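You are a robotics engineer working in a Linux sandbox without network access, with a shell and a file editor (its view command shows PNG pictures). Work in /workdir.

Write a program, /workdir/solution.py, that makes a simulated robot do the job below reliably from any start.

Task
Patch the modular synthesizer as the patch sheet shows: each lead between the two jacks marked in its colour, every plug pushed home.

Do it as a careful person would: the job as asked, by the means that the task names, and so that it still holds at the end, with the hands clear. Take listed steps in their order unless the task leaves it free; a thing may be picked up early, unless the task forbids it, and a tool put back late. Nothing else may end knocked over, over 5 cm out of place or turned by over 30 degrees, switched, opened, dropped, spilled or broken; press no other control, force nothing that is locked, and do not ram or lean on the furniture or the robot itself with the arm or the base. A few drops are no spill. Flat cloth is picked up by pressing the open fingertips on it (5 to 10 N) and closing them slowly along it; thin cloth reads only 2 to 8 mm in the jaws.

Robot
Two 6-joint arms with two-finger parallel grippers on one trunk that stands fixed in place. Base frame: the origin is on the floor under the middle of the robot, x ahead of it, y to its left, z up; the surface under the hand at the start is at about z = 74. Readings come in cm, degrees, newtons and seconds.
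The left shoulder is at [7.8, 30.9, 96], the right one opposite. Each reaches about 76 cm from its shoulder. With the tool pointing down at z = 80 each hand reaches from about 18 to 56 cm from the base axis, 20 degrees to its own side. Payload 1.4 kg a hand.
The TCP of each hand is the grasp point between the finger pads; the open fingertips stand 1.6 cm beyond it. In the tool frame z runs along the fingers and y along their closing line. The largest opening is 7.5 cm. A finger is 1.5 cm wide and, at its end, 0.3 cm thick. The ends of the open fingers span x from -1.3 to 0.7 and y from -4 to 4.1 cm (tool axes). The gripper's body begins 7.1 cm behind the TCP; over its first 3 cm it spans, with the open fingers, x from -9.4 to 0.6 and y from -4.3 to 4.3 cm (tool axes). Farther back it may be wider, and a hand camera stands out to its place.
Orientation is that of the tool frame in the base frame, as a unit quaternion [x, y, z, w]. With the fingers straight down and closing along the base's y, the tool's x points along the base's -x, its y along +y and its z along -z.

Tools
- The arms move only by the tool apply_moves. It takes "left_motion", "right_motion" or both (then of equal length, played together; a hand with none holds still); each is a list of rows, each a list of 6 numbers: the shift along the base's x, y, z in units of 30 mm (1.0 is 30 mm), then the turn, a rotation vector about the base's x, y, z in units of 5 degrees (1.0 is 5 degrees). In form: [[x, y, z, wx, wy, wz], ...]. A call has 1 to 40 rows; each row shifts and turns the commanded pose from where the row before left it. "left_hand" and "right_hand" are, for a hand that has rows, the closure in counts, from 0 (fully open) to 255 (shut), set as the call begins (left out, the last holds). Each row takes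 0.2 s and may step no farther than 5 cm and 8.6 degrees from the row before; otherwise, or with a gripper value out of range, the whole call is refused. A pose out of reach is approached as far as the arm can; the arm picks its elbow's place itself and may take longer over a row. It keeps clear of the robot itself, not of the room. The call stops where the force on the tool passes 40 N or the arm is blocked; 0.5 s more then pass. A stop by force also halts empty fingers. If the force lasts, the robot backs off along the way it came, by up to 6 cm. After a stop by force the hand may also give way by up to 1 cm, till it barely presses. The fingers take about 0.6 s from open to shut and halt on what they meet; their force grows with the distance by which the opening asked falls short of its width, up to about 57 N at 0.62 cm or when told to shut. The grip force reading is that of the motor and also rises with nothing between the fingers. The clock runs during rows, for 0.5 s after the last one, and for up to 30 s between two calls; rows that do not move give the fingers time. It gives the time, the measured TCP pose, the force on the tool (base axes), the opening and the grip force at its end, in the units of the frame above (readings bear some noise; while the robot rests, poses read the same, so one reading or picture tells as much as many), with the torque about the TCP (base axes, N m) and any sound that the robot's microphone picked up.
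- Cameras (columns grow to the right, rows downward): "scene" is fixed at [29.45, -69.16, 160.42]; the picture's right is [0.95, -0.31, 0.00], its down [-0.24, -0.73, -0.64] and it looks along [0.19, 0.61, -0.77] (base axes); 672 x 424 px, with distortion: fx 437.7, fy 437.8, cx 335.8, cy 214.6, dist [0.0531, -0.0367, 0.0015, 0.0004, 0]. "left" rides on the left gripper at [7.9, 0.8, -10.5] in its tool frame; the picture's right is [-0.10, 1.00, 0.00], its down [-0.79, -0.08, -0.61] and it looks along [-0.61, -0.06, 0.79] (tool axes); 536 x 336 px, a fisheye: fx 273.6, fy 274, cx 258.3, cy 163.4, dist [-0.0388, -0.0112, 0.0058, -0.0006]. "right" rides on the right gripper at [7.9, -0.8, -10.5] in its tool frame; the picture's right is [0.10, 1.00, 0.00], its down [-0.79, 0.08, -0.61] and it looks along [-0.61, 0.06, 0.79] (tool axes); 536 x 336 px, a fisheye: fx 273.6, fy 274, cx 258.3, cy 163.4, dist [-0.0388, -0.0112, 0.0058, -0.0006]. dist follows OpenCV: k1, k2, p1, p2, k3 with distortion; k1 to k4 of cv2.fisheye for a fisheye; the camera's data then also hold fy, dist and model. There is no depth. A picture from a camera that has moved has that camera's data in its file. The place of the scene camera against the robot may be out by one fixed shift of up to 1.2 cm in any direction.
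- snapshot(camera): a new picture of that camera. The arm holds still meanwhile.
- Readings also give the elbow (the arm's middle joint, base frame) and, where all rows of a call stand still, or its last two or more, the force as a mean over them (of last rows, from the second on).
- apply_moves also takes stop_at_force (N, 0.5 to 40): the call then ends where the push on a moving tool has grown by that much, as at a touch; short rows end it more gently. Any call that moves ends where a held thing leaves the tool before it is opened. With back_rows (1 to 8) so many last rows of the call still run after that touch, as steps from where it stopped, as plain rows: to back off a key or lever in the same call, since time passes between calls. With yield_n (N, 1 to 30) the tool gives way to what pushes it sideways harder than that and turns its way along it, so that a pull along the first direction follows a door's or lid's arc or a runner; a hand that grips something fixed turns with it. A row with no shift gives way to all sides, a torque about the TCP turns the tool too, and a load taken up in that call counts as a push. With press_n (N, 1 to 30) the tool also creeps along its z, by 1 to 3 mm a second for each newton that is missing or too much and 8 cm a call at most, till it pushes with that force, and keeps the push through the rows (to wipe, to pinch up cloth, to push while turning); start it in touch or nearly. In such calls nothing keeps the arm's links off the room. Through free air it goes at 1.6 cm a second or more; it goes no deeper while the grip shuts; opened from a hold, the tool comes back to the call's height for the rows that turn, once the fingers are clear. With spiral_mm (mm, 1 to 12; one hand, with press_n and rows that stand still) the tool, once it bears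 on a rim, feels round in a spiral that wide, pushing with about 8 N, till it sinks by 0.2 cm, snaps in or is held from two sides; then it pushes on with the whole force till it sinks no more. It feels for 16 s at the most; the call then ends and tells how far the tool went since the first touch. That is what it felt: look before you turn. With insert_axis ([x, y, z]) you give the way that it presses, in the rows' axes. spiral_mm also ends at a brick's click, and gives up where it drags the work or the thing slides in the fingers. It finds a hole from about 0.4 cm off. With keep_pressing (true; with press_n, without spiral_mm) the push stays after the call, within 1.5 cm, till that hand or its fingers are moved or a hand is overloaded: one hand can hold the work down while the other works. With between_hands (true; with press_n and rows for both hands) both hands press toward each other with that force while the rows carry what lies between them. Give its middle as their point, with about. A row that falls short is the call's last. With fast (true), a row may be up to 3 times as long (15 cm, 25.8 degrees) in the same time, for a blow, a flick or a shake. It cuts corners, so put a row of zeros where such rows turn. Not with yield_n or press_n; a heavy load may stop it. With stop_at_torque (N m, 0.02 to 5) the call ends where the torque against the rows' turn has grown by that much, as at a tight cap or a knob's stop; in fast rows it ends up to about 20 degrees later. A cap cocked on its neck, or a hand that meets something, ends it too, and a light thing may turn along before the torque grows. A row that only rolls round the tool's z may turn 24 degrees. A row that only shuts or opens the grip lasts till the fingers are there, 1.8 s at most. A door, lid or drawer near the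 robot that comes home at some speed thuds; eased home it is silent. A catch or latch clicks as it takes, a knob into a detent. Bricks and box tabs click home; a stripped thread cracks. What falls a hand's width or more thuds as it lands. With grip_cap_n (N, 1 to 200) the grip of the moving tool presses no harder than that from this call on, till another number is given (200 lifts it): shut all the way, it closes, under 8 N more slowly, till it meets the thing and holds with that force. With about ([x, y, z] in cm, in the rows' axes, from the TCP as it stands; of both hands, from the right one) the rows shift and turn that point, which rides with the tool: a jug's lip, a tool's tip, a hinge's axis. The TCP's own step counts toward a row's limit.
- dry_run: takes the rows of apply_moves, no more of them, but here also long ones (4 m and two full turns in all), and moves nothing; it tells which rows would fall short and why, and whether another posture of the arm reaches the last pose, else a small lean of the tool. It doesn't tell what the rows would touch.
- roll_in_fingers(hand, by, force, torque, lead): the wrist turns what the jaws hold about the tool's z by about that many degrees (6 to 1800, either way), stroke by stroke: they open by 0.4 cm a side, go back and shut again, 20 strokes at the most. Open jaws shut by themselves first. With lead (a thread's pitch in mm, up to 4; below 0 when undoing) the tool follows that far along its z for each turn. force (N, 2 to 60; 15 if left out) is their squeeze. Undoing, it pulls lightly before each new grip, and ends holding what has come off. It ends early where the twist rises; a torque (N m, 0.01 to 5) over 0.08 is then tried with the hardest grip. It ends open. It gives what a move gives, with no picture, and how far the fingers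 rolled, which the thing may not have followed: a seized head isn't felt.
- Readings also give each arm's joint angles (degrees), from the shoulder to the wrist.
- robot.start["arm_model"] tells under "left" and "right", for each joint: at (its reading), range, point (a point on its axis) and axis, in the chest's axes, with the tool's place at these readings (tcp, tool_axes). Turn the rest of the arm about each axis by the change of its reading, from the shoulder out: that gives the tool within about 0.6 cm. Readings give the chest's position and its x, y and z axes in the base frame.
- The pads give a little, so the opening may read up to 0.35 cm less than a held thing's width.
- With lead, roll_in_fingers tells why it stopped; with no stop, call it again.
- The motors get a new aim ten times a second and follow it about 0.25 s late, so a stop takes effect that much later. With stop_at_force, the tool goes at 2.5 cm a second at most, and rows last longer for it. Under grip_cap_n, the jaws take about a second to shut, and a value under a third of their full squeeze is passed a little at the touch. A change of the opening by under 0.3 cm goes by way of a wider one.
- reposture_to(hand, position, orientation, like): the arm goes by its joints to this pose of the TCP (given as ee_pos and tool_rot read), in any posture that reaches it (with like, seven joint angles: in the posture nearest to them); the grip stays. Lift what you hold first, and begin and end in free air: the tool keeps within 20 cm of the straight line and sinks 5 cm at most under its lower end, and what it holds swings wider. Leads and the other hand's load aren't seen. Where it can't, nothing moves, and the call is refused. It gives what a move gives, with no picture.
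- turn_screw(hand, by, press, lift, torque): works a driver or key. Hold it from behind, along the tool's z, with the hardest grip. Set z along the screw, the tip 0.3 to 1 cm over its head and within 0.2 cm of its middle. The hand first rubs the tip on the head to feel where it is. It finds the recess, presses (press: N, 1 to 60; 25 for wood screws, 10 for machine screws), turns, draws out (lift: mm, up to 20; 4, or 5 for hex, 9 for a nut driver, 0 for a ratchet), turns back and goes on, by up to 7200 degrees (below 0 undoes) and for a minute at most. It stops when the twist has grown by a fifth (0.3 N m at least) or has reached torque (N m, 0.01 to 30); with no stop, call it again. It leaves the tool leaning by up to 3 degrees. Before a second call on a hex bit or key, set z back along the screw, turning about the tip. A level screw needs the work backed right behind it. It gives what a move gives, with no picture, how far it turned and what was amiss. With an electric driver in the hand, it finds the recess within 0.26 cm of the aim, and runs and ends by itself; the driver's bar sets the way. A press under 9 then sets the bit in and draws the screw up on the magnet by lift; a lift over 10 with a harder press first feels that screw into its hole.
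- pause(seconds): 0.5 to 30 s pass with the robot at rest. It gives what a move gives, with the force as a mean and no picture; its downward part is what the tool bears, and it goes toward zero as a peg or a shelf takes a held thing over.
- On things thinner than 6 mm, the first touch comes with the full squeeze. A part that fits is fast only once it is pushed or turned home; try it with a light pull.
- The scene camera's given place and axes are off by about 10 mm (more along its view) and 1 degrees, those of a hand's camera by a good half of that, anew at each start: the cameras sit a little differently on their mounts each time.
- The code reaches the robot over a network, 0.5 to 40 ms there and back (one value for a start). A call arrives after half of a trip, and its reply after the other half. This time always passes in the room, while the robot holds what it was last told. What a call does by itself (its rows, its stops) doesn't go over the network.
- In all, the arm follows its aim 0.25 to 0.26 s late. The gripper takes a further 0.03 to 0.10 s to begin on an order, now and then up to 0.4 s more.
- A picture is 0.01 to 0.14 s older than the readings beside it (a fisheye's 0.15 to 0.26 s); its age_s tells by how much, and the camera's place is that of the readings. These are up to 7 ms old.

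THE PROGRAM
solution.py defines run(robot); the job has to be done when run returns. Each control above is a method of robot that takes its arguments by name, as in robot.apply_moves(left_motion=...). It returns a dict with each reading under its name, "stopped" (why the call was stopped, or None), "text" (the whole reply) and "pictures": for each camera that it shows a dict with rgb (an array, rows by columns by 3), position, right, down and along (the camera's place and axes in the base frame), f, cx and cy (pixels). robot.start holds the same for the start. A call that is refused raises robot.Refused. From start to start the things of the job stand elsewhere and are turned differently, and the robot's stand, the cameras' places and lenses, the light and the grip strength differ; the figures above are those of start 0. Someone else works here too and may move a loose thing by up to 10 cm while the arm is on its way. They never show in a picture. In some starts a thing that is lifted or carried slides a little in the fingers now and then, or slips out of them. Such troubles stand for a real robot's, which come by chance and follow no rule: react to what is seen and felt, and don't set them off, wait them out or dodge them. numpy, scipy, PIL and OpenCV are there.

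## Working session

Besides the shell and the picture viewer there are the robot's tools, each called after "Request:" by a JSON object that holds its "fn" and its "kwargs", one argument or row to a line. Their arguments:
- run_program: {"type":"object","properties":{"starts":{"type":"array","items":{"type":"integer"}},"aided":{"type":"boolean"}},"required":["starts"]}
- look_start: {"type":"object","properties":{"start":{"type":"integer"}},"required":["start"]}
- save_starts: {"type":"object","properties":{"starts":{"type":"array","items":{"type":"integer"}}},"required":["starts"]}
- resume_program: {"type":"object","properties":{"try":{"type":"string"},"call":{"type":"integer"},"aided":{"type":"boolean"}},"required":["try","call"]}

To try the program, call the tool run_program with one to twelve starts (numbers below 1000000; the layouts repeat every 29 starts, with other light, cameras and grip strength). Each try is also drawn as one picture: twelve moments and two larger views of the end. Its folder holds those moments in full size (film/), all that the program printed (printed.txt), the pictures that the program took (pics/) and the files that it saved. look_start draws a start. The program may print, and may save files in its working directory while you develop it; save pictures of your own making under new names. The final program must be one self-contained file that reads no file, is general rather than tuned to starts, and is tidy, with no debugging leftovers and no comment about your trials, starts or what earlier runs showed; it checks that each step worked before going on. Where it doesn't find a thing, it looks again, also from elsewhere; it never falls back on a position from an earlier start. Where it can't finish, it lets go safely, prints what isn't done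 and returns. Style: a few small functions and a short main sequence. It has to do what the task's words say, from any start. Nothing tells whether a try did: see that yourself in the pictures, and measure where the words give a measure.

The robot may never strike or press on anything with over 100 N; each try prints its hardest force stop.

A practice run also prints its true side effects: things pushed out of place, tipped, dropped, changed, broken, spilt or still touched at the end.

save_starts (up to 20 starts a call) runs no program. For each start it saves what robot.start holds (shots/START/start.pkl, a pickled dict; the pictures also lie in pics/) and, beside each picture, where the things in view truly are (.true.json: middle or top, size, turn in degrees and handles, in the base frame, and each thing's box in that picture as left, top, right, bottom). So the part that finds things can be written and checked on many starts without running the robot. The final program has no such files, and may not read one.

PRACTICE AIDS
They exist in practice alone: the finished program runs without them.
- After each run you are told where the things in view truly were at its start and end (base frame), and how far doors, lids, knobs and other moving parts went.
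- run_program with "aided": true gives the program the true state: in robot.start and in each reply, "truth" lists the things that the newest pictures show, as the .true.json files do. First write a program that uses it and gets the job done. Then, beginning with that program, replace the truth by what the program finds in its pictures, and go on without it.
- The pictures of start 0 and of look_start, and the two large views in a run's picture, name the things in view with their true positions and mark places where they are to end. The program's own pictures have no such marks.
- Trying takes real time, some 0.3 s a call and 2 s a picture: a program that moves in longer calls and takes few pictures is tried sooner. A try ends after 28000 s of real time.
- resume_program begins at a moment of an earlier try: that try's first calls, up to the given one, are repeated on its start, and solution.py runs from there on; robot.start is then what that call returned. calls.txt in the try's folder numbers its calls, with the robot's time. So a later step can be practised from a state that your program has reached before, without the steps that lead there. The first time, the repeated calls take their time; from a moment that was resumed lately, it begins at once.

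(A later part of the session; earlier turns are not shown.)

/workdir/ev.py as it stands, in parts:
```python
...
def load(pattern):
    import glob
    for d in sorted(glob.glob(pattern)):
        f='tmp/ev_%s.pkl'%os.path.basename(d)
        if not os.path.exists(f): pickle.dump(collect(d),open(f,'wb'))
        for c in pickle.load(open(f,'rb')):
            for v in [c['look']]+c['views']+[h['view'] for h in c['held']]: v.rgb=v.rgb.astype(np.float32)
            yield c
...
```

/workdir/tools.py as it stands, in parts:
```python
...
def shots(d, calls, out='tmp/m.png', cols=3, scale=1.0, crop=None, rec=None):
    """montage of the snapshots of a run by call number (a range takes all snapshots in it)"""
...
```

```bash
cd /workdir; cat show.py summ.py tools.py; grep -nE "plan|relay|laid|TROUBLE|HOME|held|\] plug" runs/026_start100/dbg.txt | tail -75 | cut -c1-220
```

```text
"""show.py dir from to [colour] [exclude regex]"""
import pickle,sys,re
d=sys.argv[1]; a,b=int(sys.argv[2]),int(sys.argv[3]); name=sys.argv[4] if len(sys.argv)>4 else None; ex=sys.argv[5] if len(sys.argv)>5 else 'XXX'
T={}
try:
    for l in pickle.load(open(d+'/log.pkl','rb')):
        if l[0]=='truth' and name: T[l[1]]=[(*t['centre'],round(t['yaw']+90),t['tilt']) for t in l[2] if t['name']==name+' plug']
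except Exception as e: print(e)
last=None
for line in open(d+'/dbg.txt'):
    n=int(line[1:line.index(']')]) if line[0]=='[' else -1
    if not a<=n<=b or "None ['stops so far" in line: continue
    if ' dq ' in line: line=line[:line.index(' dq ')]+line[line.index(' F '):]
    if not re.search(ex,line): print(re.sub(r'\s+',' ',line.rstrip()).replace('[ ','[')[:200])
    if n in T and T[n]!=last: print('    TRUE',T[n]); last=T[n]
"""summ.py dirs: one line per plug"""
import sys,re
for d in sys.argv[1:]:
    print(d); cur=[]
    for l in open(d+'/dbg.txt'):
        m=re.match(r'\[(\d+)\] +(\S+) ?(.*)',l)
        if not m: continue
        n,k,r=m.groups(); v=[float(x) for x in re.findall(r'-?\d+\.?\d*',r)]
        if k=='plan' and not r.rstrip().endswith('[]'):
            o=min(eval(r[r.index('[('):])); cur.append('[%s] (%.0f,%.0f,h%.0f) %s r%d p%s'%(n,v[0],v[1],v[3],o[1][0].upper(),o[3],o[4])); first=True
        elif k=='relay': cur.append('RELAY '+' '.join(r.split()[:2]))
        elif k=='plug' and v[0]<.75: cur.append('share%.2f'%v[0])
        elif k=='held':
            if first: cur.append('a%.1f z%.1f p%.0f'%(v[2],v[4],v[5])); first=False
            if v[0]<.62: cur.append('s%.1f'%v[0])
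            if 'False' in r: cur.append('NOPANEL')
            if v[-3]>-.4: cur.append('d%.1f'%v[-3])
        elif k=='try': cur.append('T'+r.strip())
        elif k=='stir': cur.append('~')
        elif k=='regrip': cur.append('|')
        elif k=='push' and 'True' in r: cur.append('%dN'%v[0])
        elif k=='!!' and 'heard: snap' not in r: cur.append('!!'+r[:110])
        elif k=='twist': cur.append('twist')
        elif k in('HOME','TROUBLE','CHECK'): print('  ',k if k!='HOME' else '',r.strip(),' '.join(cur).replace('~ ','~')); cur=[]
import cv2, numpy as np, sys, glob
def mont(files, out, cols=2, scale=1.0, crop=None):
    ims=[cv2.imread(f) if isinstance(f,str) else f for f in files]
    if crop: ims=[i[crop[1]:crop[3],crop[0]:crop[2]] for i in ims]
    ims=[cv2.resize(i,None,fx=scale,fy=scale,interpolation=cv2.INTER_CUBIC if scale>1 else cv2.INTER_AREA) if scale!=1 else i for i in ims]
    h=max(i.shape[0] for i in ims); w=max(i.shape[1] for i in ims)
    rows=-(-len(ims)//cols); M=np.zeros((rows*h,cols*w,3),np.uint8)
    for k,i in enumerate(ims):
        i=i.copy()
        if isinstance(files[k],str): cv2.putText(i,files[k].split('/')[-1][:-4],(3,14),0,0.5,(0,255,255),1)
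        M[k//cols*h:k//cols*h+i.shape[0],k%cols*w:k%cols*w+i.shape[1]]=i
    cv2.imwrite(out,M)
def fitpic(view, half=40, k=5, flip=False):
    px,ed,w,mis=view.fit[:4]; c=px.mean(0).round().astype(int)
    im=np.pad(view.rgb[:,:,::-1].astype(np.uint8),((400,400),(400,400),(0,0)))[c[1]+400-half:c[1]+400+half,c[0]+400-half:c[0]+400+half]
    im=cv2.resize(im,None,fx=k,fy=k,interpolation=cv2.INTER_CUBIC)
    f=lambda p: tuple(((p-c+half+.5)*k-.5).round().astype(int).tolist())
    for p,e,ww in zip(px,ed,w):
        cv2.circle(im,f(p),1,(255,255,255),-1)
        if ww>.3: cv2.circle(im,f(e),2,(255,255,0),1)
    return im
def shots(d, calls, out='tmp/m.png', cols=3, scale=1.0, crop=None, rec=None):
    """montage of the snapshots of a run by call number (a range takes all snapshots in it)"""
    import pickle
    rec=rec or pickle.load(open(d+'/rec.pkl','rb')); ims=[]
    for n in calls:
        if rec[n][0]!='snapshot': continue
        im=cv2.imdecode(list(rec[n][2]['pictures'].values())[0]['rgb'],1)[:,:,::-1].copy()
        if crop: im=im[crop[1]:crop[3],crop[0]:crop[2]].copy()
        im=cv2.resize(im,None,fx=scale,fy=scale,interpolation=cv2.INTER_CUBIC if scale>1 else cv2.INTER_AREA)
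        cv2.putText(im,str(n),(3,14),0,0.5,(255,255,0),1); ims.append(im)
    mont(ims,out,cols)
495:[314] plan [  2.84 -34.62  75.6 ] -44.33 [(208, 'left', 14, 0, (0, 0)), (239, 'right', 14, 35, (0, 0))]
499:[317] plug 0.97 [40.35 -8.87 76.08] [-0.    0.92  0.  ] -44.75
502:[319] plug 0.97 [40.41 -8.87 75.93] [-0.01  0.46  0.  ] -44.69
509:[324] held 0.96 True 1.28 [ 0.6  -0.02  0.97] [48.28  0.17] tip [-4.7   0.01  0.09]
514:[326] held 0.91 True 1.28 [ 0.64 -0.02  0.96] [48.37 -0.24] tip [-0.89 -0.11 -0.02]
523:[333] held 0.95 True 1.28 [ 0.65 -0.03  0.96] [48.25  0.47] tip [0.88 0.09 0.02]
530:[342] HOME orange 14
542:[345] plan [ 8.   39.72 75.6 ] -0.77 [(313, 'left', 11, 0, (0, 0)), (336, 'left', 12, 0, (0, 0))]
546:[347] plug 0.92 [43.81 65.83 75.66] [ 0.01  3.14 -0.  ] -0.64
549:[349] plug 0.95 [43.67 65.59 75.87] [ 0.03  3.1  -0.  ] -0.63
556:[354] held 0.89 True 1.26 [ 0.13 -0.02  0.93] [47.76  0.74] tip [-4.3   0.56  0.34]
561:[356] held 0.89 True 1.25 [ 0.11 -0.02  0.93] [48.12  0.7 ] tip [-0.88  0.01 -0.34]
570:[362] held 0.89 True 1.25 [ 0.1  -0.02  0.93] [48.08  0.59] tip [-0.04 -0.13 -0.16]
575:[365] held 0.89 True 1.26 [ 0.08 -0.01  0.94] [48.19  0.65] tip [0.93 0.13 0.  ]
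582:[374] HOME green 11
592:[377] plan [ 0.65 29.52 75.6 ] 60.17 [(270, 'left', 12, 0, (0, -15))]
596:[379] plug 0.90 [36.66 55.44 75.68] [-0.01  1.    0.  ] 59.90
599:[381] plug 0.92 [36.47 55.51 75.74] [-0.03  1.97  0.  ] 59.32
606:[386] held 0.62 True 1.31 [-0.28  0.04  0.58] [53.66  0.33] tip [-3.82 -0.28  0.05]
611:[388] held 0.40 True 1.31 [-0.08  0.13  0.78] [48.31  0.16] tip [-1.04 -0.33  0.34]
617:[391] held 0.41 True 1.31 [-0.17  0.09  0.8 ] [48.32 -0.64] tip [ 0.38 -0.1   0.22]
628:[400] held 0.48 True 1.31 [1.68 0.08 0.73] [47.93 -0.64] tip [-1.46  0.81 -0.56]
632:[402] held 0.40 True 1.31 [1.73 0.09 0.72] [47.92 -0.47] tip [-5.22  1.51 -0.25]
637:[404] held 0.49 True 1.31 [1.98 0.08 0.67] [48.16 -1.24] tip [-3.37 -0.15  0.36]
642:[406] held 0.63 True 1.31 [-0.07  0.01  0.56] [52.69  0.72] tip [ 0.23 -0.05 -0.18]
653:[415] held 0.48 True 1.31 [1.26 0.16 0.76] [48.04  0.13] tip [-1.03  0.38 -0.83]
657:[417] held 0.52 True 1.31 [1.14 0.19 0.71] [48.24 -0.59] tip [-4.35  1.18 -0.63]
662:[419] held 0.45 True 1.31 [1.88 0.07 0.62] [47.63 -0.6 ] tip [-2.91 -0.08  0.31]
668:[422] held 0.64 True 1.31 [-0.18  0.02  0.57] [51.78  0.42] tip [ 0.36 -0.11 -0.23]
679:[431] held 0.39 True 1.31 [1.22 0.12 0.65] [47.96 -0.9 ] tip [-0.99  0.57 -0.75]
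683:[433] held 0.43 True 1.31 [0.97 0.1  0.65] [48.09 -0.8 ] tip [-4.47  0.85 -0.66]
684:[433] TROUBLE the green plug does not find its jack
713:[447] plan [-3.44 24.55 75.61] 54.30 []
714:[447] plan [-3.4  26.99 75.6 ] 54.30 []
715:[447] plan [-3.51 22.79 75.6 ] 54.30 []
716:[447] plan [-3.29 31.2  75.6 ] 54.30 []
717:[447] plan [-3.4  26.99 75.6 ] 27.78 []
718:[447] plan [-3.51 22.79 75.6 ] 27.78 []
719:[447] plan [-0.51 22.79 75.6 ] 27.78 []
720:[447] plan [-0.4  26.99 75.6 ] 54.30 []
721:[447] plan [ 6.6  26.99 75.6 ] 54.30 []
722:[447] plan [-0.51 22.79 75.6 ] 54.30 []
723:[447] plan [-3.21 35.42 75.6 ] 54.30 [(305, 'left', 12, 0, (0, 0))]
724:[447] relay left margin 0.30 along 0 yaw 0 roll 0 pitch -15 twist 35 [32.62 61.21 75.6 ] 54.30
727:[449] plug 0.97 [32.45 50.34 75.32] [-0.04  2.58  0.  ] 52.57
730:[451] plug 0.97 [32.43 50.22 75.34] [-0.04  4.11  0.  ] 52.45
735:[457] laid 0.00 [ 0. -0.  0.  0. -0. -0.]
749:[463] plan [-7.55 26.   75.6 ] 57.18 []
750:[463] plan [-3.29 31.2  75.6 ] 57.18 []
751:[463] plan [-3.4  26.99 75.6 ] 57.18 []
752:[463] plan [-3.21 35.42 75.6 ] 57.18 [(315, 'left', 12, 0, (-5, 0))]
753:[463] relay left margin 0.30 along 0 yaw 0 roll 0 pitch 0 twist 0 [32.62 61.21 75.6 ] 57.18
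756:[465] plug 0.97 [28.4  51.67 75.54] [-0.    2.13  0.  ] 57.16
759:[467] plug 0.97 [28.51 51.5  75.47] [-0.03  1.8   0.  ] 56.65
764:[473] laid 0.41 [-2.08 -0.72  0.08  0.   -0.1  11.51]
773:[477] plan [-5.46 29.19 75.6 ] 62.79 []
774:[477] plan [-3.29 31.2  75.6 ] 62.79 []
775:[477] plan [-3.21 35.42 75.6 ] 62.79 [(325, 'left', 12, 0, (-10, 0))]
776:[477] relay left margin 0.30 along 0 yaw 0 roll 0 pitch 0 twist 0 [32.62 61.21 75.6 ] 62.79
779:[479] plug 0.94 [30.26 55.14 75.57] [ 0.01  1.58 -0.  ] 63.49
782:[481] plug 0.97 [30.33 55.14 75.65] [ 0.01  2.31 -0.  ] 63.36
787:[487] laid 0.00 [-0.03  0.01 -0.    0.    0.    1.  ]
795:[491] plan [-5.95 27.91 75.6 ] 61.59 []
796:[491] plan [-3.21 35.42 75.6 ] 61.59 [(325, 'left', 12, 0, (-10, 0))]
797:[491] relay left margin 0.30 along 0 yaw 0 roll 0 pitch 0 twist 0 [32.62 61.21 75.6 ] 61.59
800:[493] plug 0.96 [29.8  53.84 75.51] [ 0.01  2.33 -0.  ] 62.05
803:[495] plug 0.97 [29.76 53.84 75.41] [ 0.01  2.55 -0.  ] 61.90
808:[501] laid 0.00 [-0.06 -0.16  0.   -0.    0.01  1.16]
817:[505] plan [-5.1  30.02 75.6 ] 64.49 [(303, 'left', 12, 0, (10, -15))]
820:[507] plug 0.83 [30.78 55.94 75.7 ] [ 0.    1.41 -0.  ] 64.78
823:[509] plug 0.83 [30.7  55.92 75.73] [-0.01  0.75  0.  ] 64.82
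830:[514] held 0.96 True 1.27 [ 0.64 -0.01  1.15] [47.71  0.39] tip [-4.7   0.02  0.32]
835:[516] held 0.87 True 1.27 [ 0.64 -0.01  1.14] [47.54  0.33] tip [-0.82  0.11  0.14]
842:[520] held 0.96 True 1.27 [ 0.67 -0.02  1.14] [47.57  0.43] tip [1.04 0.06 0.01]
849:[529] HOME green 12
```

```bash
cd /workdir; python3 -c "
from tools import *
shots('runs/026_start100',[377,379,381,386,388,391,400,447,451,457,467,473,487,501,509],cols=3,scale=0.85)"; python3 show.py runs/026_start100 447 503 green 'spot|marks|errors|plan .*\[\]' | cut -c1-170 | head -70
```

```text
    TRUE [(34.5, 52.2, 75.7, 67, 84), (39.9, 27.1, 83.4, 0, 35)]
[447] lookout green left 1
[447] plan [-3.21 35.42 75.6 ] 54.30 [(305, 'left', 12, 0, (0, 0))]
[447] relay left margin 0.30 along 0 yaw 0 roll 0 pitch -15 twist 35 [32.62 61.21 75.6 ] 54.30
[448] move left 15 [33.79 52.21 85.7 ] err [-0.07 0.15 0.09] [-0.07 -0.02 0.05] F [-0.8 0.8 2.5] w 2.38
    TRUE [(34.5, 52.2, 75.7, 67, 84), (39.9, 27.1, 83.4, 1, 35)]
[449] plug 0.97 [32.45 50.34 75.32] [-0.04 2.58 0. ] 52.57
[450] move left 4 [32.69 51.2 80.91] err [-0.29 0.16 0.09] [-0.2 0. -0.01] F [-0.6 0.9 2.2] w 2.38
[451] plug 0.97 [32.43 50.22 75.34] [-0.04 4.11 0. ] 52.45
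[452] move left 8 [33.17 51.42 76.82] err [-0.15 0.03 0.55] [0.17 -0.08 0.09] F [-2.3 -0.7 5.6] w 2.39
[453] move left 3 [33.19 51.47 76.81] err [-0.14 0.08 0.85] [0.11 0.14 0.06] F [-8.2 -5.2 4.9] w 1.76
[455] move left 27 [32.41 62.61 76.92] err [-0.22 -0.08 0.4 ] [-0.15 -0.08 0.09] F [-2.3 -3. 4.1] w 1.31
    TRUE [(33.3, 63.5, 75.7, 103, 84), (39.9, 27.1, 83.4, 1, 35)]
    TRUE [(30.4, 53.6, 75.6, 56, 90), (39.9, 27.1, 83.4, 1, 35)]
[457] laid 0.00 [0. -0. 0. 0. -0. -0.]
[458] move left 13 [34.04 71.76 94.23] err [4.95 9.22 -0.77] [23.35 -13.41 0.64] F [-1.2 -3.2 -1.3] w 1.80
[460] move left 17 [32.67 57.84 98.8 ] err [0. 0.05 -0.2 ] [-0.05 0.12 0.14] F [6.6 6.6 3.3] w 7.52
[461] lookout green left 1
[462] move left 5 [23.9 49.73 99.06] err [0.06 0.14 0.06] [0.19 -0.17 0.03] F [4.9 4. 2.8] w 7.52
[463] lookout green left 1
[463] plan [-3.21 35.42 75.6 ] 57.18 [(315, 'left', 12, 0, (-5, 0))]
[463] relay left margin 0.30 along 0 yaw 0 roll 0 pitch 0 twist 0 [32.62 61.21 75.6 ] 57.18
[464] move left 16 [28.41 51.95 85.5 ] err [-0.2 0.05 -0.1 ] [-0.42 0.26 -0.04] F [0.6 0.1 3.1] w 2.45
[465] plug 0.97 [28.4 51.67 75.54] [-0. 2.13 0. ] 57.16
[466] move left 4 [28.53 51.84 81.07] err [-0.01 -0.03 0.03] [-0.06 0.05 -0.02] F [-0.3 -0.1 2.5] w 2.45
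[467] plug 0.97 [28.51 51.5 75.47] [-0.03 1.8 0. ] 56.65
[468] move left 8 [28.95 52.34 76.67] err [-0.16 -0.08 0.4 ] [-0.06 0.05 -0.21] F [-0.8 0.6 7.1] w 2.45
[469] move left 3 [29. 52.42 76.67] err [-0.12 -0. 0.7 ] [-0.13 0.26 -0.11] F [-3.9 -2. 5.7] w 1.82
[471] move left 21 [33.03 61.91 76.72] err [-0.18 -0.22 0.32] [-0.66 0.28 -0.14] F [-0.1 0.2 5.8] w 1.33
    TRUE [(34.7, 62.9, 75.6, 55, 90), (39.9, 27.1, 83.4, 1, 35)]
    TRUE [(33.4, 60.6, 75.7, 94, 84), (39.9, 27.1, 83.4, 1, 35)]
[473] laid 0.41 [-2.08 -0.72 0.08 0. -0.1 11.51]
[474] move left 12 [29.56 61.76 94.95] err [-0.12 -0.04 -0.05] [-0.4 0.11 0. ] F [-0.2 -2.1 -4.5] w 1.82
    TRUE [(32.1, 57.2, 75.6, 64, 90), (39.9, 27.1, 83.4, 1, 35)]
[476] move left 12 [32.72 57.83 98.76] err [0.05 0.04 -0.24] [-0.14 0.1 0.1 ] F [5.6 7.9 4. ] w 7.50
[477] lookout green left 1
[477] plan [-3.21 35.42 75.6 ] 62.79 [(325, 'left', 12, 0, (-10, 0))]
[477] relay left margin 0.30 along 0 yaw 0 roll 0 pitch 0 twist 0 [32.62 61.21 75.6 ] 62.79
[478] move left 15 [30.48 55.34 85.43] err [-0.12 0.18 -0.17] [0.06 0.11 0.08] F [1.4 -0.4 1.9] w 2.42
[479] plug 0.94 [30.26 55.14 75.57] [0.01 1.58 -0. ] 63.49
[480] move left 4 [30.45 55.44 81.08] err [0.08 0.07 0.01] [0.08 -0.31 -0.21] F [1. -0.4 2.1] w 2.42
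[481] plug 0.97 [30.33 55.14 75.65] [0.01 2.31 -0. ] 63.36
[482] move left 8 [30.6 56.21 76.71] err [-0.23 0.09 0.26] [0.14 -0.1 -0.08] F [1.4 1.1 4.4] w 2.40
    TRUE [(32.1, 57.2, 75.6, 63, 90), (39.9, 27.1, 83.4, 1, 35)]
[483] move left 3 [30.75 56.13 76.66] err [-0.08 0.01 0.51] [0.06 0.11 -0.28] F [-5.7 -5.9 3.8] w 1.79
    TRUE [(32.1, 57.2, 75.6, 64, 90), (39.9, 27.1, 83.4, 1, 35)]
[485] move left 15 [32.96 61.84 76.74] err [-0.15 -0.35 0.35] [-1.01 0.07 -0.01] F [1. -0.7 3.7] w 1.31
    TRUE [(34.5, 62.7, 75.6, 68, 89), (39.9, 27.1, 83.4, 1, 35)]
    TRUE [(31.8, 55.8, 75.6, 62, 90), (39.9, 27.1, 83.4, 1, 35)]
[487] laid 0.00 [-0.03 0.01 -0. 0. 0. 1. ]
[488] move left 12 [29.51 61.85 95.1 ] err [-0.06 0. 0.1 ] [-0. -0.06 0.2 ] F [0. -1.6 -2.9] w 1.80
[490] move left 13 [32.59 57.78 98.92] err [-0.08 -0.01 -0.08] [-0.05 0.36 -0.03] F [6.3 6.3 3.3] w 7.52
[491] lookout green left 1
[491] plan [-3.21 35.42 75.6 ] 61.59 [(325, 'left', 12, 0, (-10, 0))]
[491] relay left margin 0.30 along 0 yaw 0 roll 0 pitch 0 twist 0 [32.62 61.21 75.6 ] 61.59
[492] move left 16 [29.95 53.89 85.39] err [-0.2 0.03 -0.21] [-0.21 0.2 -0.14] F [1. 0.5 1.5] w 2.37
[493] plug 0.96 [29.8 53.84 75.51] [0.01 2.33 -0. ] 62.05
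[494] move left 4 [29.79 53.97 80.96] err [-0.13 -0.09 -0.06] [-0.06 0.07 -0.2 ] F [1.1 0. 2.5] w 2.37
[495] plug 0.97 [29.76 53.84 75.41] [0.01 2.55 -0. ] 61.90
[496] move left 8 [30.17 54.76 76.62] err [-0.11 -0.05 0.41] [0.08 -0.07 0.15] F [1.8 -0.3 6. ] w 2.36
[497] move left 3 [30.32 54.71 76.65] err [0.04 -0.1 0.74] [0.22 -0.07 -0.25] F [-5.7 -6.2 6. ] w 1.77
[499] move left 18 [33. 61.93 76.7 ] err [-0.14 -0.25 0.31] [-0.68 -0.22 -0.04] F [0.6 -0.8 3.9] w 1.31
    TRUE [(34.6, 62.8, 75.6, 62, 90), (39.9, 27.1, 83.4, 1, 35)]
    TRUE [(33.1, 58.2, 75.7, 71, 87), (39.9, 27.1, 83.4, 1, 35)]
[501] laid 0.00 [-0.06 -0.16 0. -0. 0.01 1.16]
[502] move left 12 [29.58 61.96 94.94] err [-0.14 0.14 -0.06] [-0.27 0.04 0.1 ] F [-1. -1.6 -4. ] w 1.81
    TRUE [(32.5, 58.0, 75.6, 68, 88), (39.9, 27.1, 83.4, 1, 35)]
```

View /workdir/tmp/m.png

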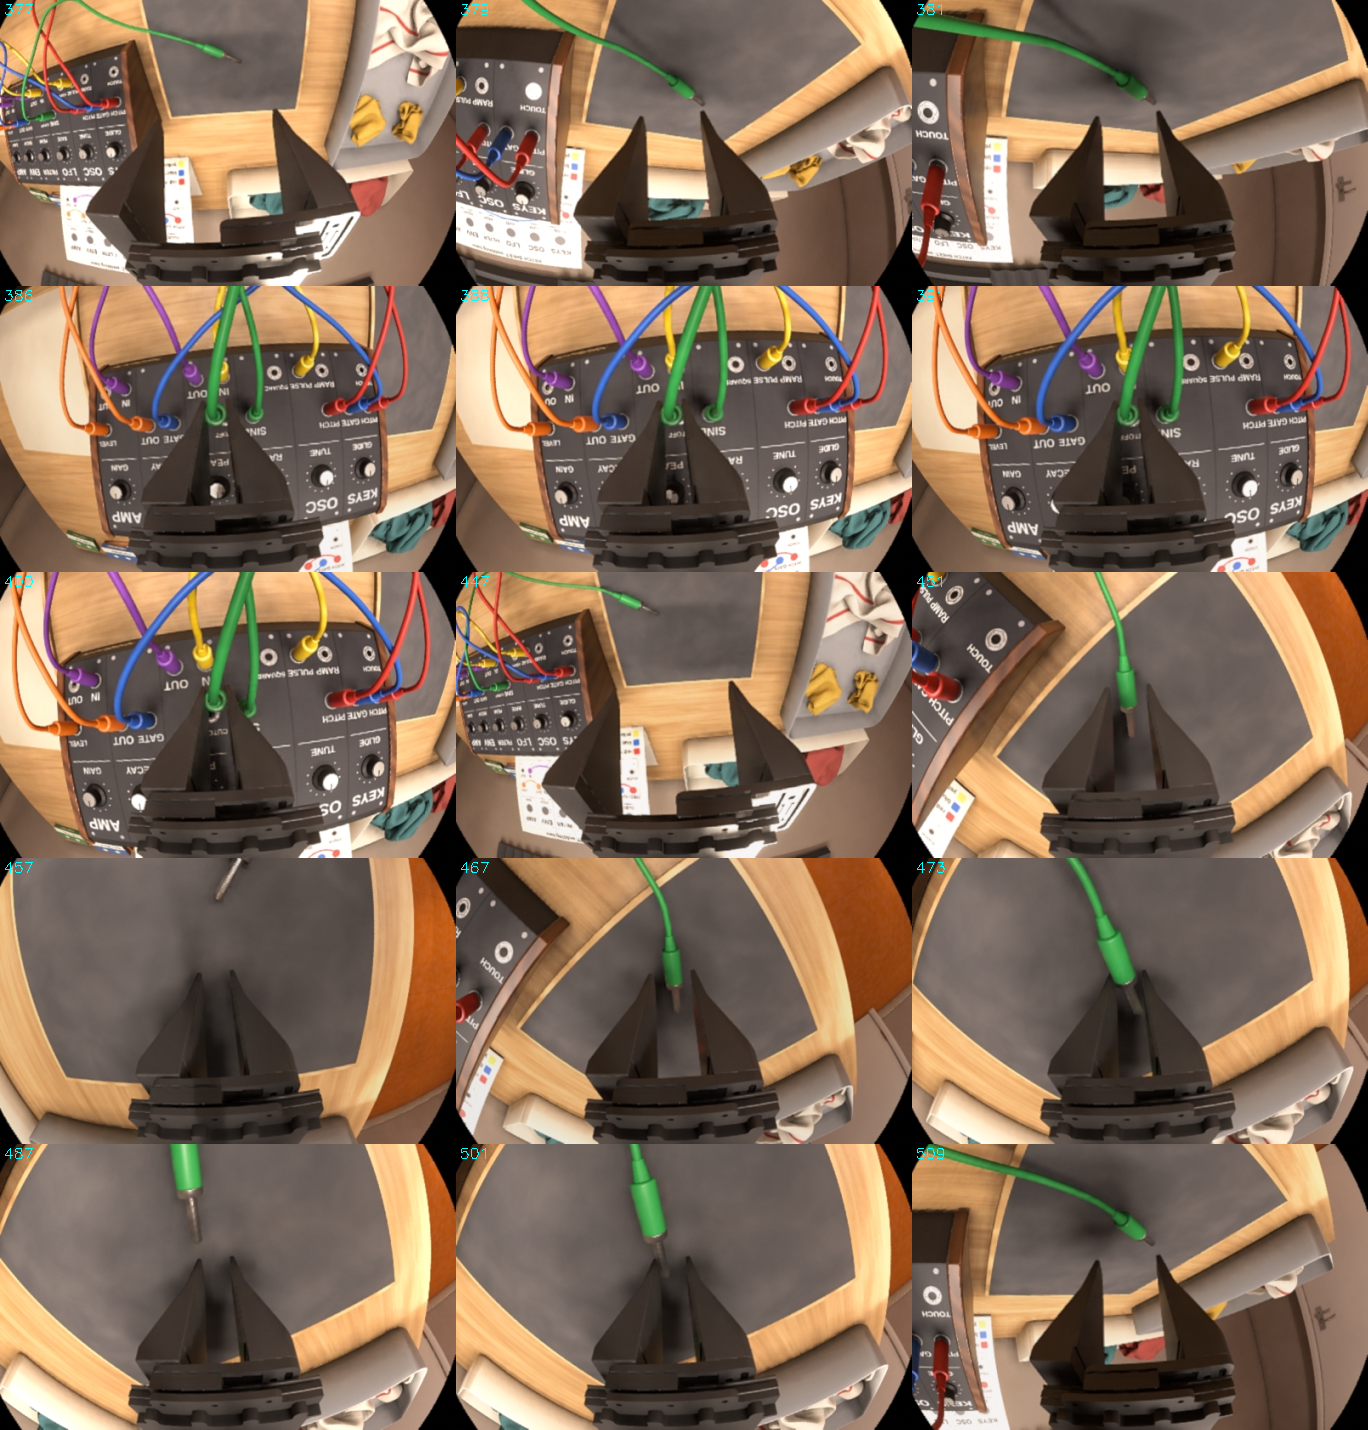

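```bash
cd /workdir; cat t44.py | head -40; python3 - <<'E'
import pickle
L=pickle.load(open('/workdir/runs/026_start100/log.pkl','rb'))
for l in L:
    if l[0]=='truth' and 377<=l[1]<=391:
        print(l[1],[{k:v for k,v in t.items() if k in('centre','yaw','tilt','size')} for t in l[2] if t['name']=='green plug'])
E
```

```text
from ev import *
import core,pickle
core.dbg=lambda *a,**k:None
class A: pass
out=[]
for c in load('runs/02[13]_*'):
    for k,h in enumerate(c['held'][:7]):
        if h['true'] is None: continue
        a=A(); a.pose,a.width=h['tool'],h['width']; v=h['view']
        g=[a.pose@inv(CARRY_GRASP)@shift(-al,0,0) for al in (0,-.7,.7,1.4,2.1)]
        s1,p1,_=fit_plug(v,c['colour'],g,spread(1,.08,.3,.5,.7,1),.6,a)
        true=pitch_of(h['plug']@turn(0,tilt_err(h['plug'],h),0),h['tool'])
        tipz=lambda p:apply(inv(h['plug']),apply(p,(TIP,0,0)))
        eye=apply(inv(p1),v.eye)
        out.append((c['run'][-2:],h['n'],c['colour'],k,true,pitch_of(p1,a.pose),s1,pitch_of(h['plug'],a.pose),h['share'],(inv(p1)@a.pose)[0,3],eye[2],eye[1],h['tip'][0]))
pickle.dump(out,open('tmp/t44.pkl','wb'))
377 [{'centre': [38.3, 57.4, 75.7], 'size': [1.4, 1.4, 7.8], 'yaw': -30.0, 'tilt': 88}, {'centre': [39.9, 27.1, 83.4], 'size': [1.4, 1.4, 7.8], 'yaw': -90.0, 'tilt': 35}]
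378 [{'centre': [38.3, 57.4, 75.7], 'size': [1.4, 1.4, 7.8], 'yaw': -30.0, 'tilt': 88}, {'centre': [39.9, 27.1, 83.4], 'size': [1.4, 1.4, 7.8], 'yaw': -90.0, 'tilt': 35}]
379 [{'centre': [38.3, 57.4, 75.7], 'size': [1.4, 1.4, 7.8], 'yaw': -30.0, 'tilt': 88}, {'centre': [39.9, 27.1, 83.4], 'size': [1.4, 1.4, 7.8], 'yaw': -90.0, 'tilt': 35}]
380 [{'centre': [38.3, 57.4, 75.7], 'size': [1.4, 1.4, 7.8], 'yaw': -30.0, 'tilt': 88}, {'centre': [39.9, 27.1, 83.4], 'size': [1.4, 1.4, 7.8], 'yaw': -90.0, 'tilt': 35}]
381 [{'centre': [38.3, 57.4, 75.7], 'size': [1.4, 1.4, 7.8], 'yaw': -30.0, 'tilt': 88}, {'centre': [39.9, 27.1, 83.4], 'size': [1.4, 1.4, 7.8], 'yaw': -90.0, 'tilt': 35}]
382 [{'centre': [38.3, 57.4, 75.7], 'size': [1.4, 1.4, 7.8], 'yaw': -31.0, 'tilt': 88}, {'centre': [39.9, 27.1, 83.4], 'size': [1.4, 1.4, 7.8], 'yaw': -90.0, 'tilt': 35}]
383 [{'centre': [38.5, 57.5, 75.7], 'size': [1.4, 1.4, 7.8], 'yaw': -33.0, 'tilt': 82}, {'centre': [39.9, 27.1, 83.4], 'size': [1.4, 1.4, 7.8], 'yaw': -90.0, 'tilt': 35}]
384 [{'centre': [38.9, 57.4, 75.7], 'size': [1.4, 1.4, 7.8], 'yaw': -45.0, 'tilt': 82}, {'centre': [39.9, 27.1, 83.4], 'size': [1.4, 1.4, 7.8], 'yaw': -90.0, 'tilt': 35}]
385 [{'centre': [36.1, 23.9, 89.4], 'size': [1.4, 1.4, 7.8], 'yaw': -79.0, 'tilt': 27}, {'centre': [39.9, 27.1, 83.4], 'size': [1.4, 1.4, 7.8], 'yaw': -90.0, 'tilt': 35}]
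386 [{'centre': [36.1, 23.9, 89.4], 'size': [1.4, 1.4, 7.8], 'yaw': -79.0, 'tilt': 27}, {'centre': [39.9, 27.1, 83.4], 'size': [1.4, 1.4, 7.8], 'yaw': -90.0, 'tilt': 35}]
387 [{'centre': [37.4, 24.0, 86.8], 'size': [1.4, 1.4, 7.8], 'yaw': -79.0, 'tilt': 32}, {'centre': [39.9, 27.1, 83.4], 'size': [1.4, 1.4, 7.8], 'yaw': -90.0, 'tilt': 35}]
388 [{'centre': [37.4, 24.0, 86.8], 'size': [1.4, 1.4, 7.8], 'yaw': -79.0, 'tilt': 32}, {'centre': [39.9, 27.1, 83.4], 'size': [1.4, 1.4, 7.8], 'yaw': -90.0, 'tilt': 35}]
389 [{'centre': [37.4, 24.2, 86.8], 'size': [1.4, 1.4, 7.8], 'yaw': -79.0, 'tilt': 32}, {'centre': [39.9, 27.1, 83.4], 'size': [1.4, 1.4, 7.8], 'yaw': -90.0, 'tilt': 35}]
390 [{'centre': [38.1, 24.3, 85.7], 'size': [1.4, 1.4, 7.8], 'yaw': -79.0, 'tilt': 31}, {'centre': [39.9, 27.1, 83.4], 'size': [1.4, 1.4, 7.8], 'yaw': -90.0, 'tilt': 35}]
391 [{'centre': [38.1, 24.3, 85.7], 'size': [1.4, 1.4, 7.8], 'yaw': -79.0, 'tilt': 31}, {'centre': [39.9, 27.1, 83.4], 'size': [1.4, 1.4, 7.8], 'yaw': -90.0, 'tilt': 35}]
```

```bash
cd /workdir; cat ev.py; python3 show.py runs/026_start100 382 392 green 'spot|marks' | cut -c1-190
```

```text
"""collect held views with their truth -> tmp/ev_<run>.pkl"""
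from t31 import *
import pickle,os
def collect(d):
    log,rec=load_run(d); poses={}
    for n,b,a,P in paths(d): poses[n]=P[-1]
    truth={l[1]:l[2] for l in log if l[0]=='truth'}
    def plugs(n,c): return [t for t in truth.get(n,[]) if t['name']==c+' plug']
    lines=open(d+'/dbg.txt').read().split('\n')
    homes=[(int(l[1:l.index(']')]),l.split()[2],int(l.split()[3])) for l in lines if '] HOME' in l]
    A,B=[],[]
    for n,c,j in homes:
        want=apply(b.panel,JACKS[j]+(0,0,.9)); P=[np.array(p['centre']) for m in range(n-3,n+4) for p in plugs(m,c) if norm(p['centre']-want)<2.5]
        if P: A.append(want); B.append(P[-1])
    A,B=np.array(A),np.array(B); a0,b0=A.mean(0),B.mean(0); u,v=(A-a0)[:,:2],(B-b0)[:,:2]
    th=np.degrees(np.arctan2((u[:,0]*v[:,1]-u[:,1]*v[:,0]).sum(),(u*v).sum())); T=shift(*a0)@turn(0,0,-th)@shift(*-b0)   # true -> believed
    def near(n,c,plug):
        P=[(norm(apply(T,p['centre'])-apply(plug,(2.7,0,0))),p) for p in plugs(n,c)]; P=[p for p in P if p[0]<2.8]
        if not P: return None,None
        p=min(P,key=lambda p:p[0])[1]; return apply(T,p['centre']),p['tilt']
    out=[]; cur=None; look=None
    for l in log:
        if l[0]=='lookout': look=l
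        if l[0]=='plug':
            if cur is None or cur['held'] or len(cur['views'])==2 or l[1]>cur['n']+2:
                cur=dict(run=d,n=l[1],colour=l[2]['colour'],look=view_of(rec,look[2]['v']),views=[],held=[],panel=b.panel,T=T,est=[]); out.append(cur)
            cur['views'].append(view_of(rec,l[2]['v'])); cur['est'].append(l[2]['plug'])
            if len(cur['views'])==2:
                cur['grip']=poses.get(l[1]+3); cur['true'],cur['tilt']=near(l[1],cur['colour'],l[2]['plug'])
                cur['direct']=any(m[0]=='held' and l[1]+5<=m[1]<=l[1]+6 for m in log)
        if l[0]=='held':
            k=l[2]; t,tilt=near(l[1],k['colour'],k['plug']); line=next(x for x in lines if x.startswith('[%d] held'%l[1]))
            cur['held'].append(dict(n=l[1],view=view_of(rec,k['v']),tool=k['tool'],plug=k['plug'],width=k['width'],true=t,tilt=tilt,share=float(line.split()[2]),tip=np.array(line[line.rindex('[')+1:-1].split(),float)))
    for c in out:
        for v in [c['look']]+c['views']+[h['view'] for h in c['held']]: v.rgb=v.rgb.astype(np.uint8); v.pic=None
    return out
def load(pattern):
    import glob
    for d in sorted(glob.glob(pattern)):
        f='tmp/ev_%s.pkl'%os.path.basename(d)
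        if not os.path.exists(f): pickle.dump(collect(d),open(f,'wb'))
        for c in pickle.load(open(f,'rb')):
            for v in [c['look']]+c['views']+[h['view'] for h in c['held']]: v.rgb=v.rgb.astype(np.float32)
            yield c
def tilt_err(plug,h):
    """by how much the plug must be turned about its y to have the true tilt"""
    f=lambda a: np.degrees(np.arccos(-(plug@turn(0,a,0))[2,0]))
    return (h['tilt']-f(0))/(f(1)-f(0))
def pitch_of(plug,tool): return np.degrees(np.arcsin((inv(plug)@tool)[0,2]))
if __name__=='__main__':
    for c in load(sys.argv[1]):
        H=[h for h in c['held'] if h['true'] is not None]
        if not H: continue
        g=pitch_of(lying(c['est'][1]),c['grip']) if c['direct'] else np.nan
        print(c['run'][-2:],c['n'],c['colour'][:3],'grip %.1f'%g,'a%.1f'%(inv(H[0]['plug'])@H[0]['tool'])[0,3],' '.join('%.0f/%.0f%s'%(pitch_of(h['plug']@turn(0,tilt_err(h['plug'],h),0),h['tool']),pitch_of(h['plug'],h['tool']),'' if h['share']>.6 else '?') for h in H))
[382] move left 9 [36.05 55.59 76.76] err [-0.09 -0.04 0.22] [0.42 -0.13 0.03] F [-1.1 0.7 4.7] w 3.67
    TRUE [(38.3, 57.4, 75.7, 59, 88), (39.9, 27.1, 83.4, 0, 35)]
[383] move left 3 [36.3 55.89 76.73] err [0.16 0.25 0.5 ] [0.71 -0.94 0.21] F [-2.7 -2. 4.9] w 1.79
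    TRUE [(38.5, 57.5, 75.7, 57, 82), (39.9, 27.1, 83.4, 0, 35)]
[384] poise 0
    TRUE [(38.9, 57.4, 75.7, 45, 82), (39.9, 27.1, 83.4, 0, 35)]
[385] move left 35 [35.11 24.2 92. ] err [0.21 -0.19 -0.21] [-0.2 -0.23 -0.29] F [0.6 -0.7 2.2] w 1.31
    TRUE [(36.1, 23.9, 89.4, 11, 27), (39.9, 27.1, 83.4, 0, 35)]
[386] errors left [-1.09 0.01 0.53 -1.58 -0.51 -0.64 -0.4 -0.25 0.45] miss [0.2 0.05 0.06 0.22 0.51 -0.33] chi 3.71
[386] held 0.62 True 1.31 [-0.28 0.04 0.58] [53.66 0.33] tip [-3.82 -0.28 0.05]
[386] try 0
[387] move left 3 [36.41 24.36 89.4 ] err [0.15 -0.1 -0.02] [-0.1 -0.09 -0.19] F [6.7 -1.3 -0.5] w 1.31
    TRUE [(37.4, 24.0, 86.8, 11, 32), (39.9, 27.1, 83.4, 0, 35)]
[388] errors left [-1. 0.1 0.54 -1.59 -0.53 -0.66 -0.41 -0.25 0.45] miss [-0.04 0.1 -0.09 0.02 -0.14 -0.2 ] chi 1.05
[388] held 0.40 True 1.31 [-0.08 0.13 0.78] [48.31 0.16] tip [-1.04 -0.33 0.34]
[388] trim [-0.22 -0.08] [-0.97 0.71]
[389] trim [0.02 -0.04] [-0.89 0.81]
    TRUE [(37.4, 24.2, 86.8, 11, 32), (39.9, 27.1, 83.4, 0, 35)]
[390] move left 5 [37.17 24.52 88.11] err [-0.77 -0.02 0.96] [0.38 1.26 -0.01] F [-9.3 -0.4 4.3] w 1.31
    TRUE [(38.1, 24.3, 85.7, 11, 31), (39.9, 27.1, 83.4, 0, 35)]
[391] errors left [-0.96 0.02 0.54 -1.56 -0.55 -0.69 -0.41 -0.25 0.46] miss [-0.03 0.03 0.1 -0.07 0.08 -0.13] chi 0.72
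[391] held 0.41 True 1.31 [-0.17 0.09 0.8 ] [48.32 -0.64] tip [0.38 -0.1 0.22]
[392] stir 2.00 [0.42 0.11 -0.17]
    TRUE [(38.1, 24.3, 85.7, 11, 30), (39.9, 27.1, 83.4, 0, 35)]
```

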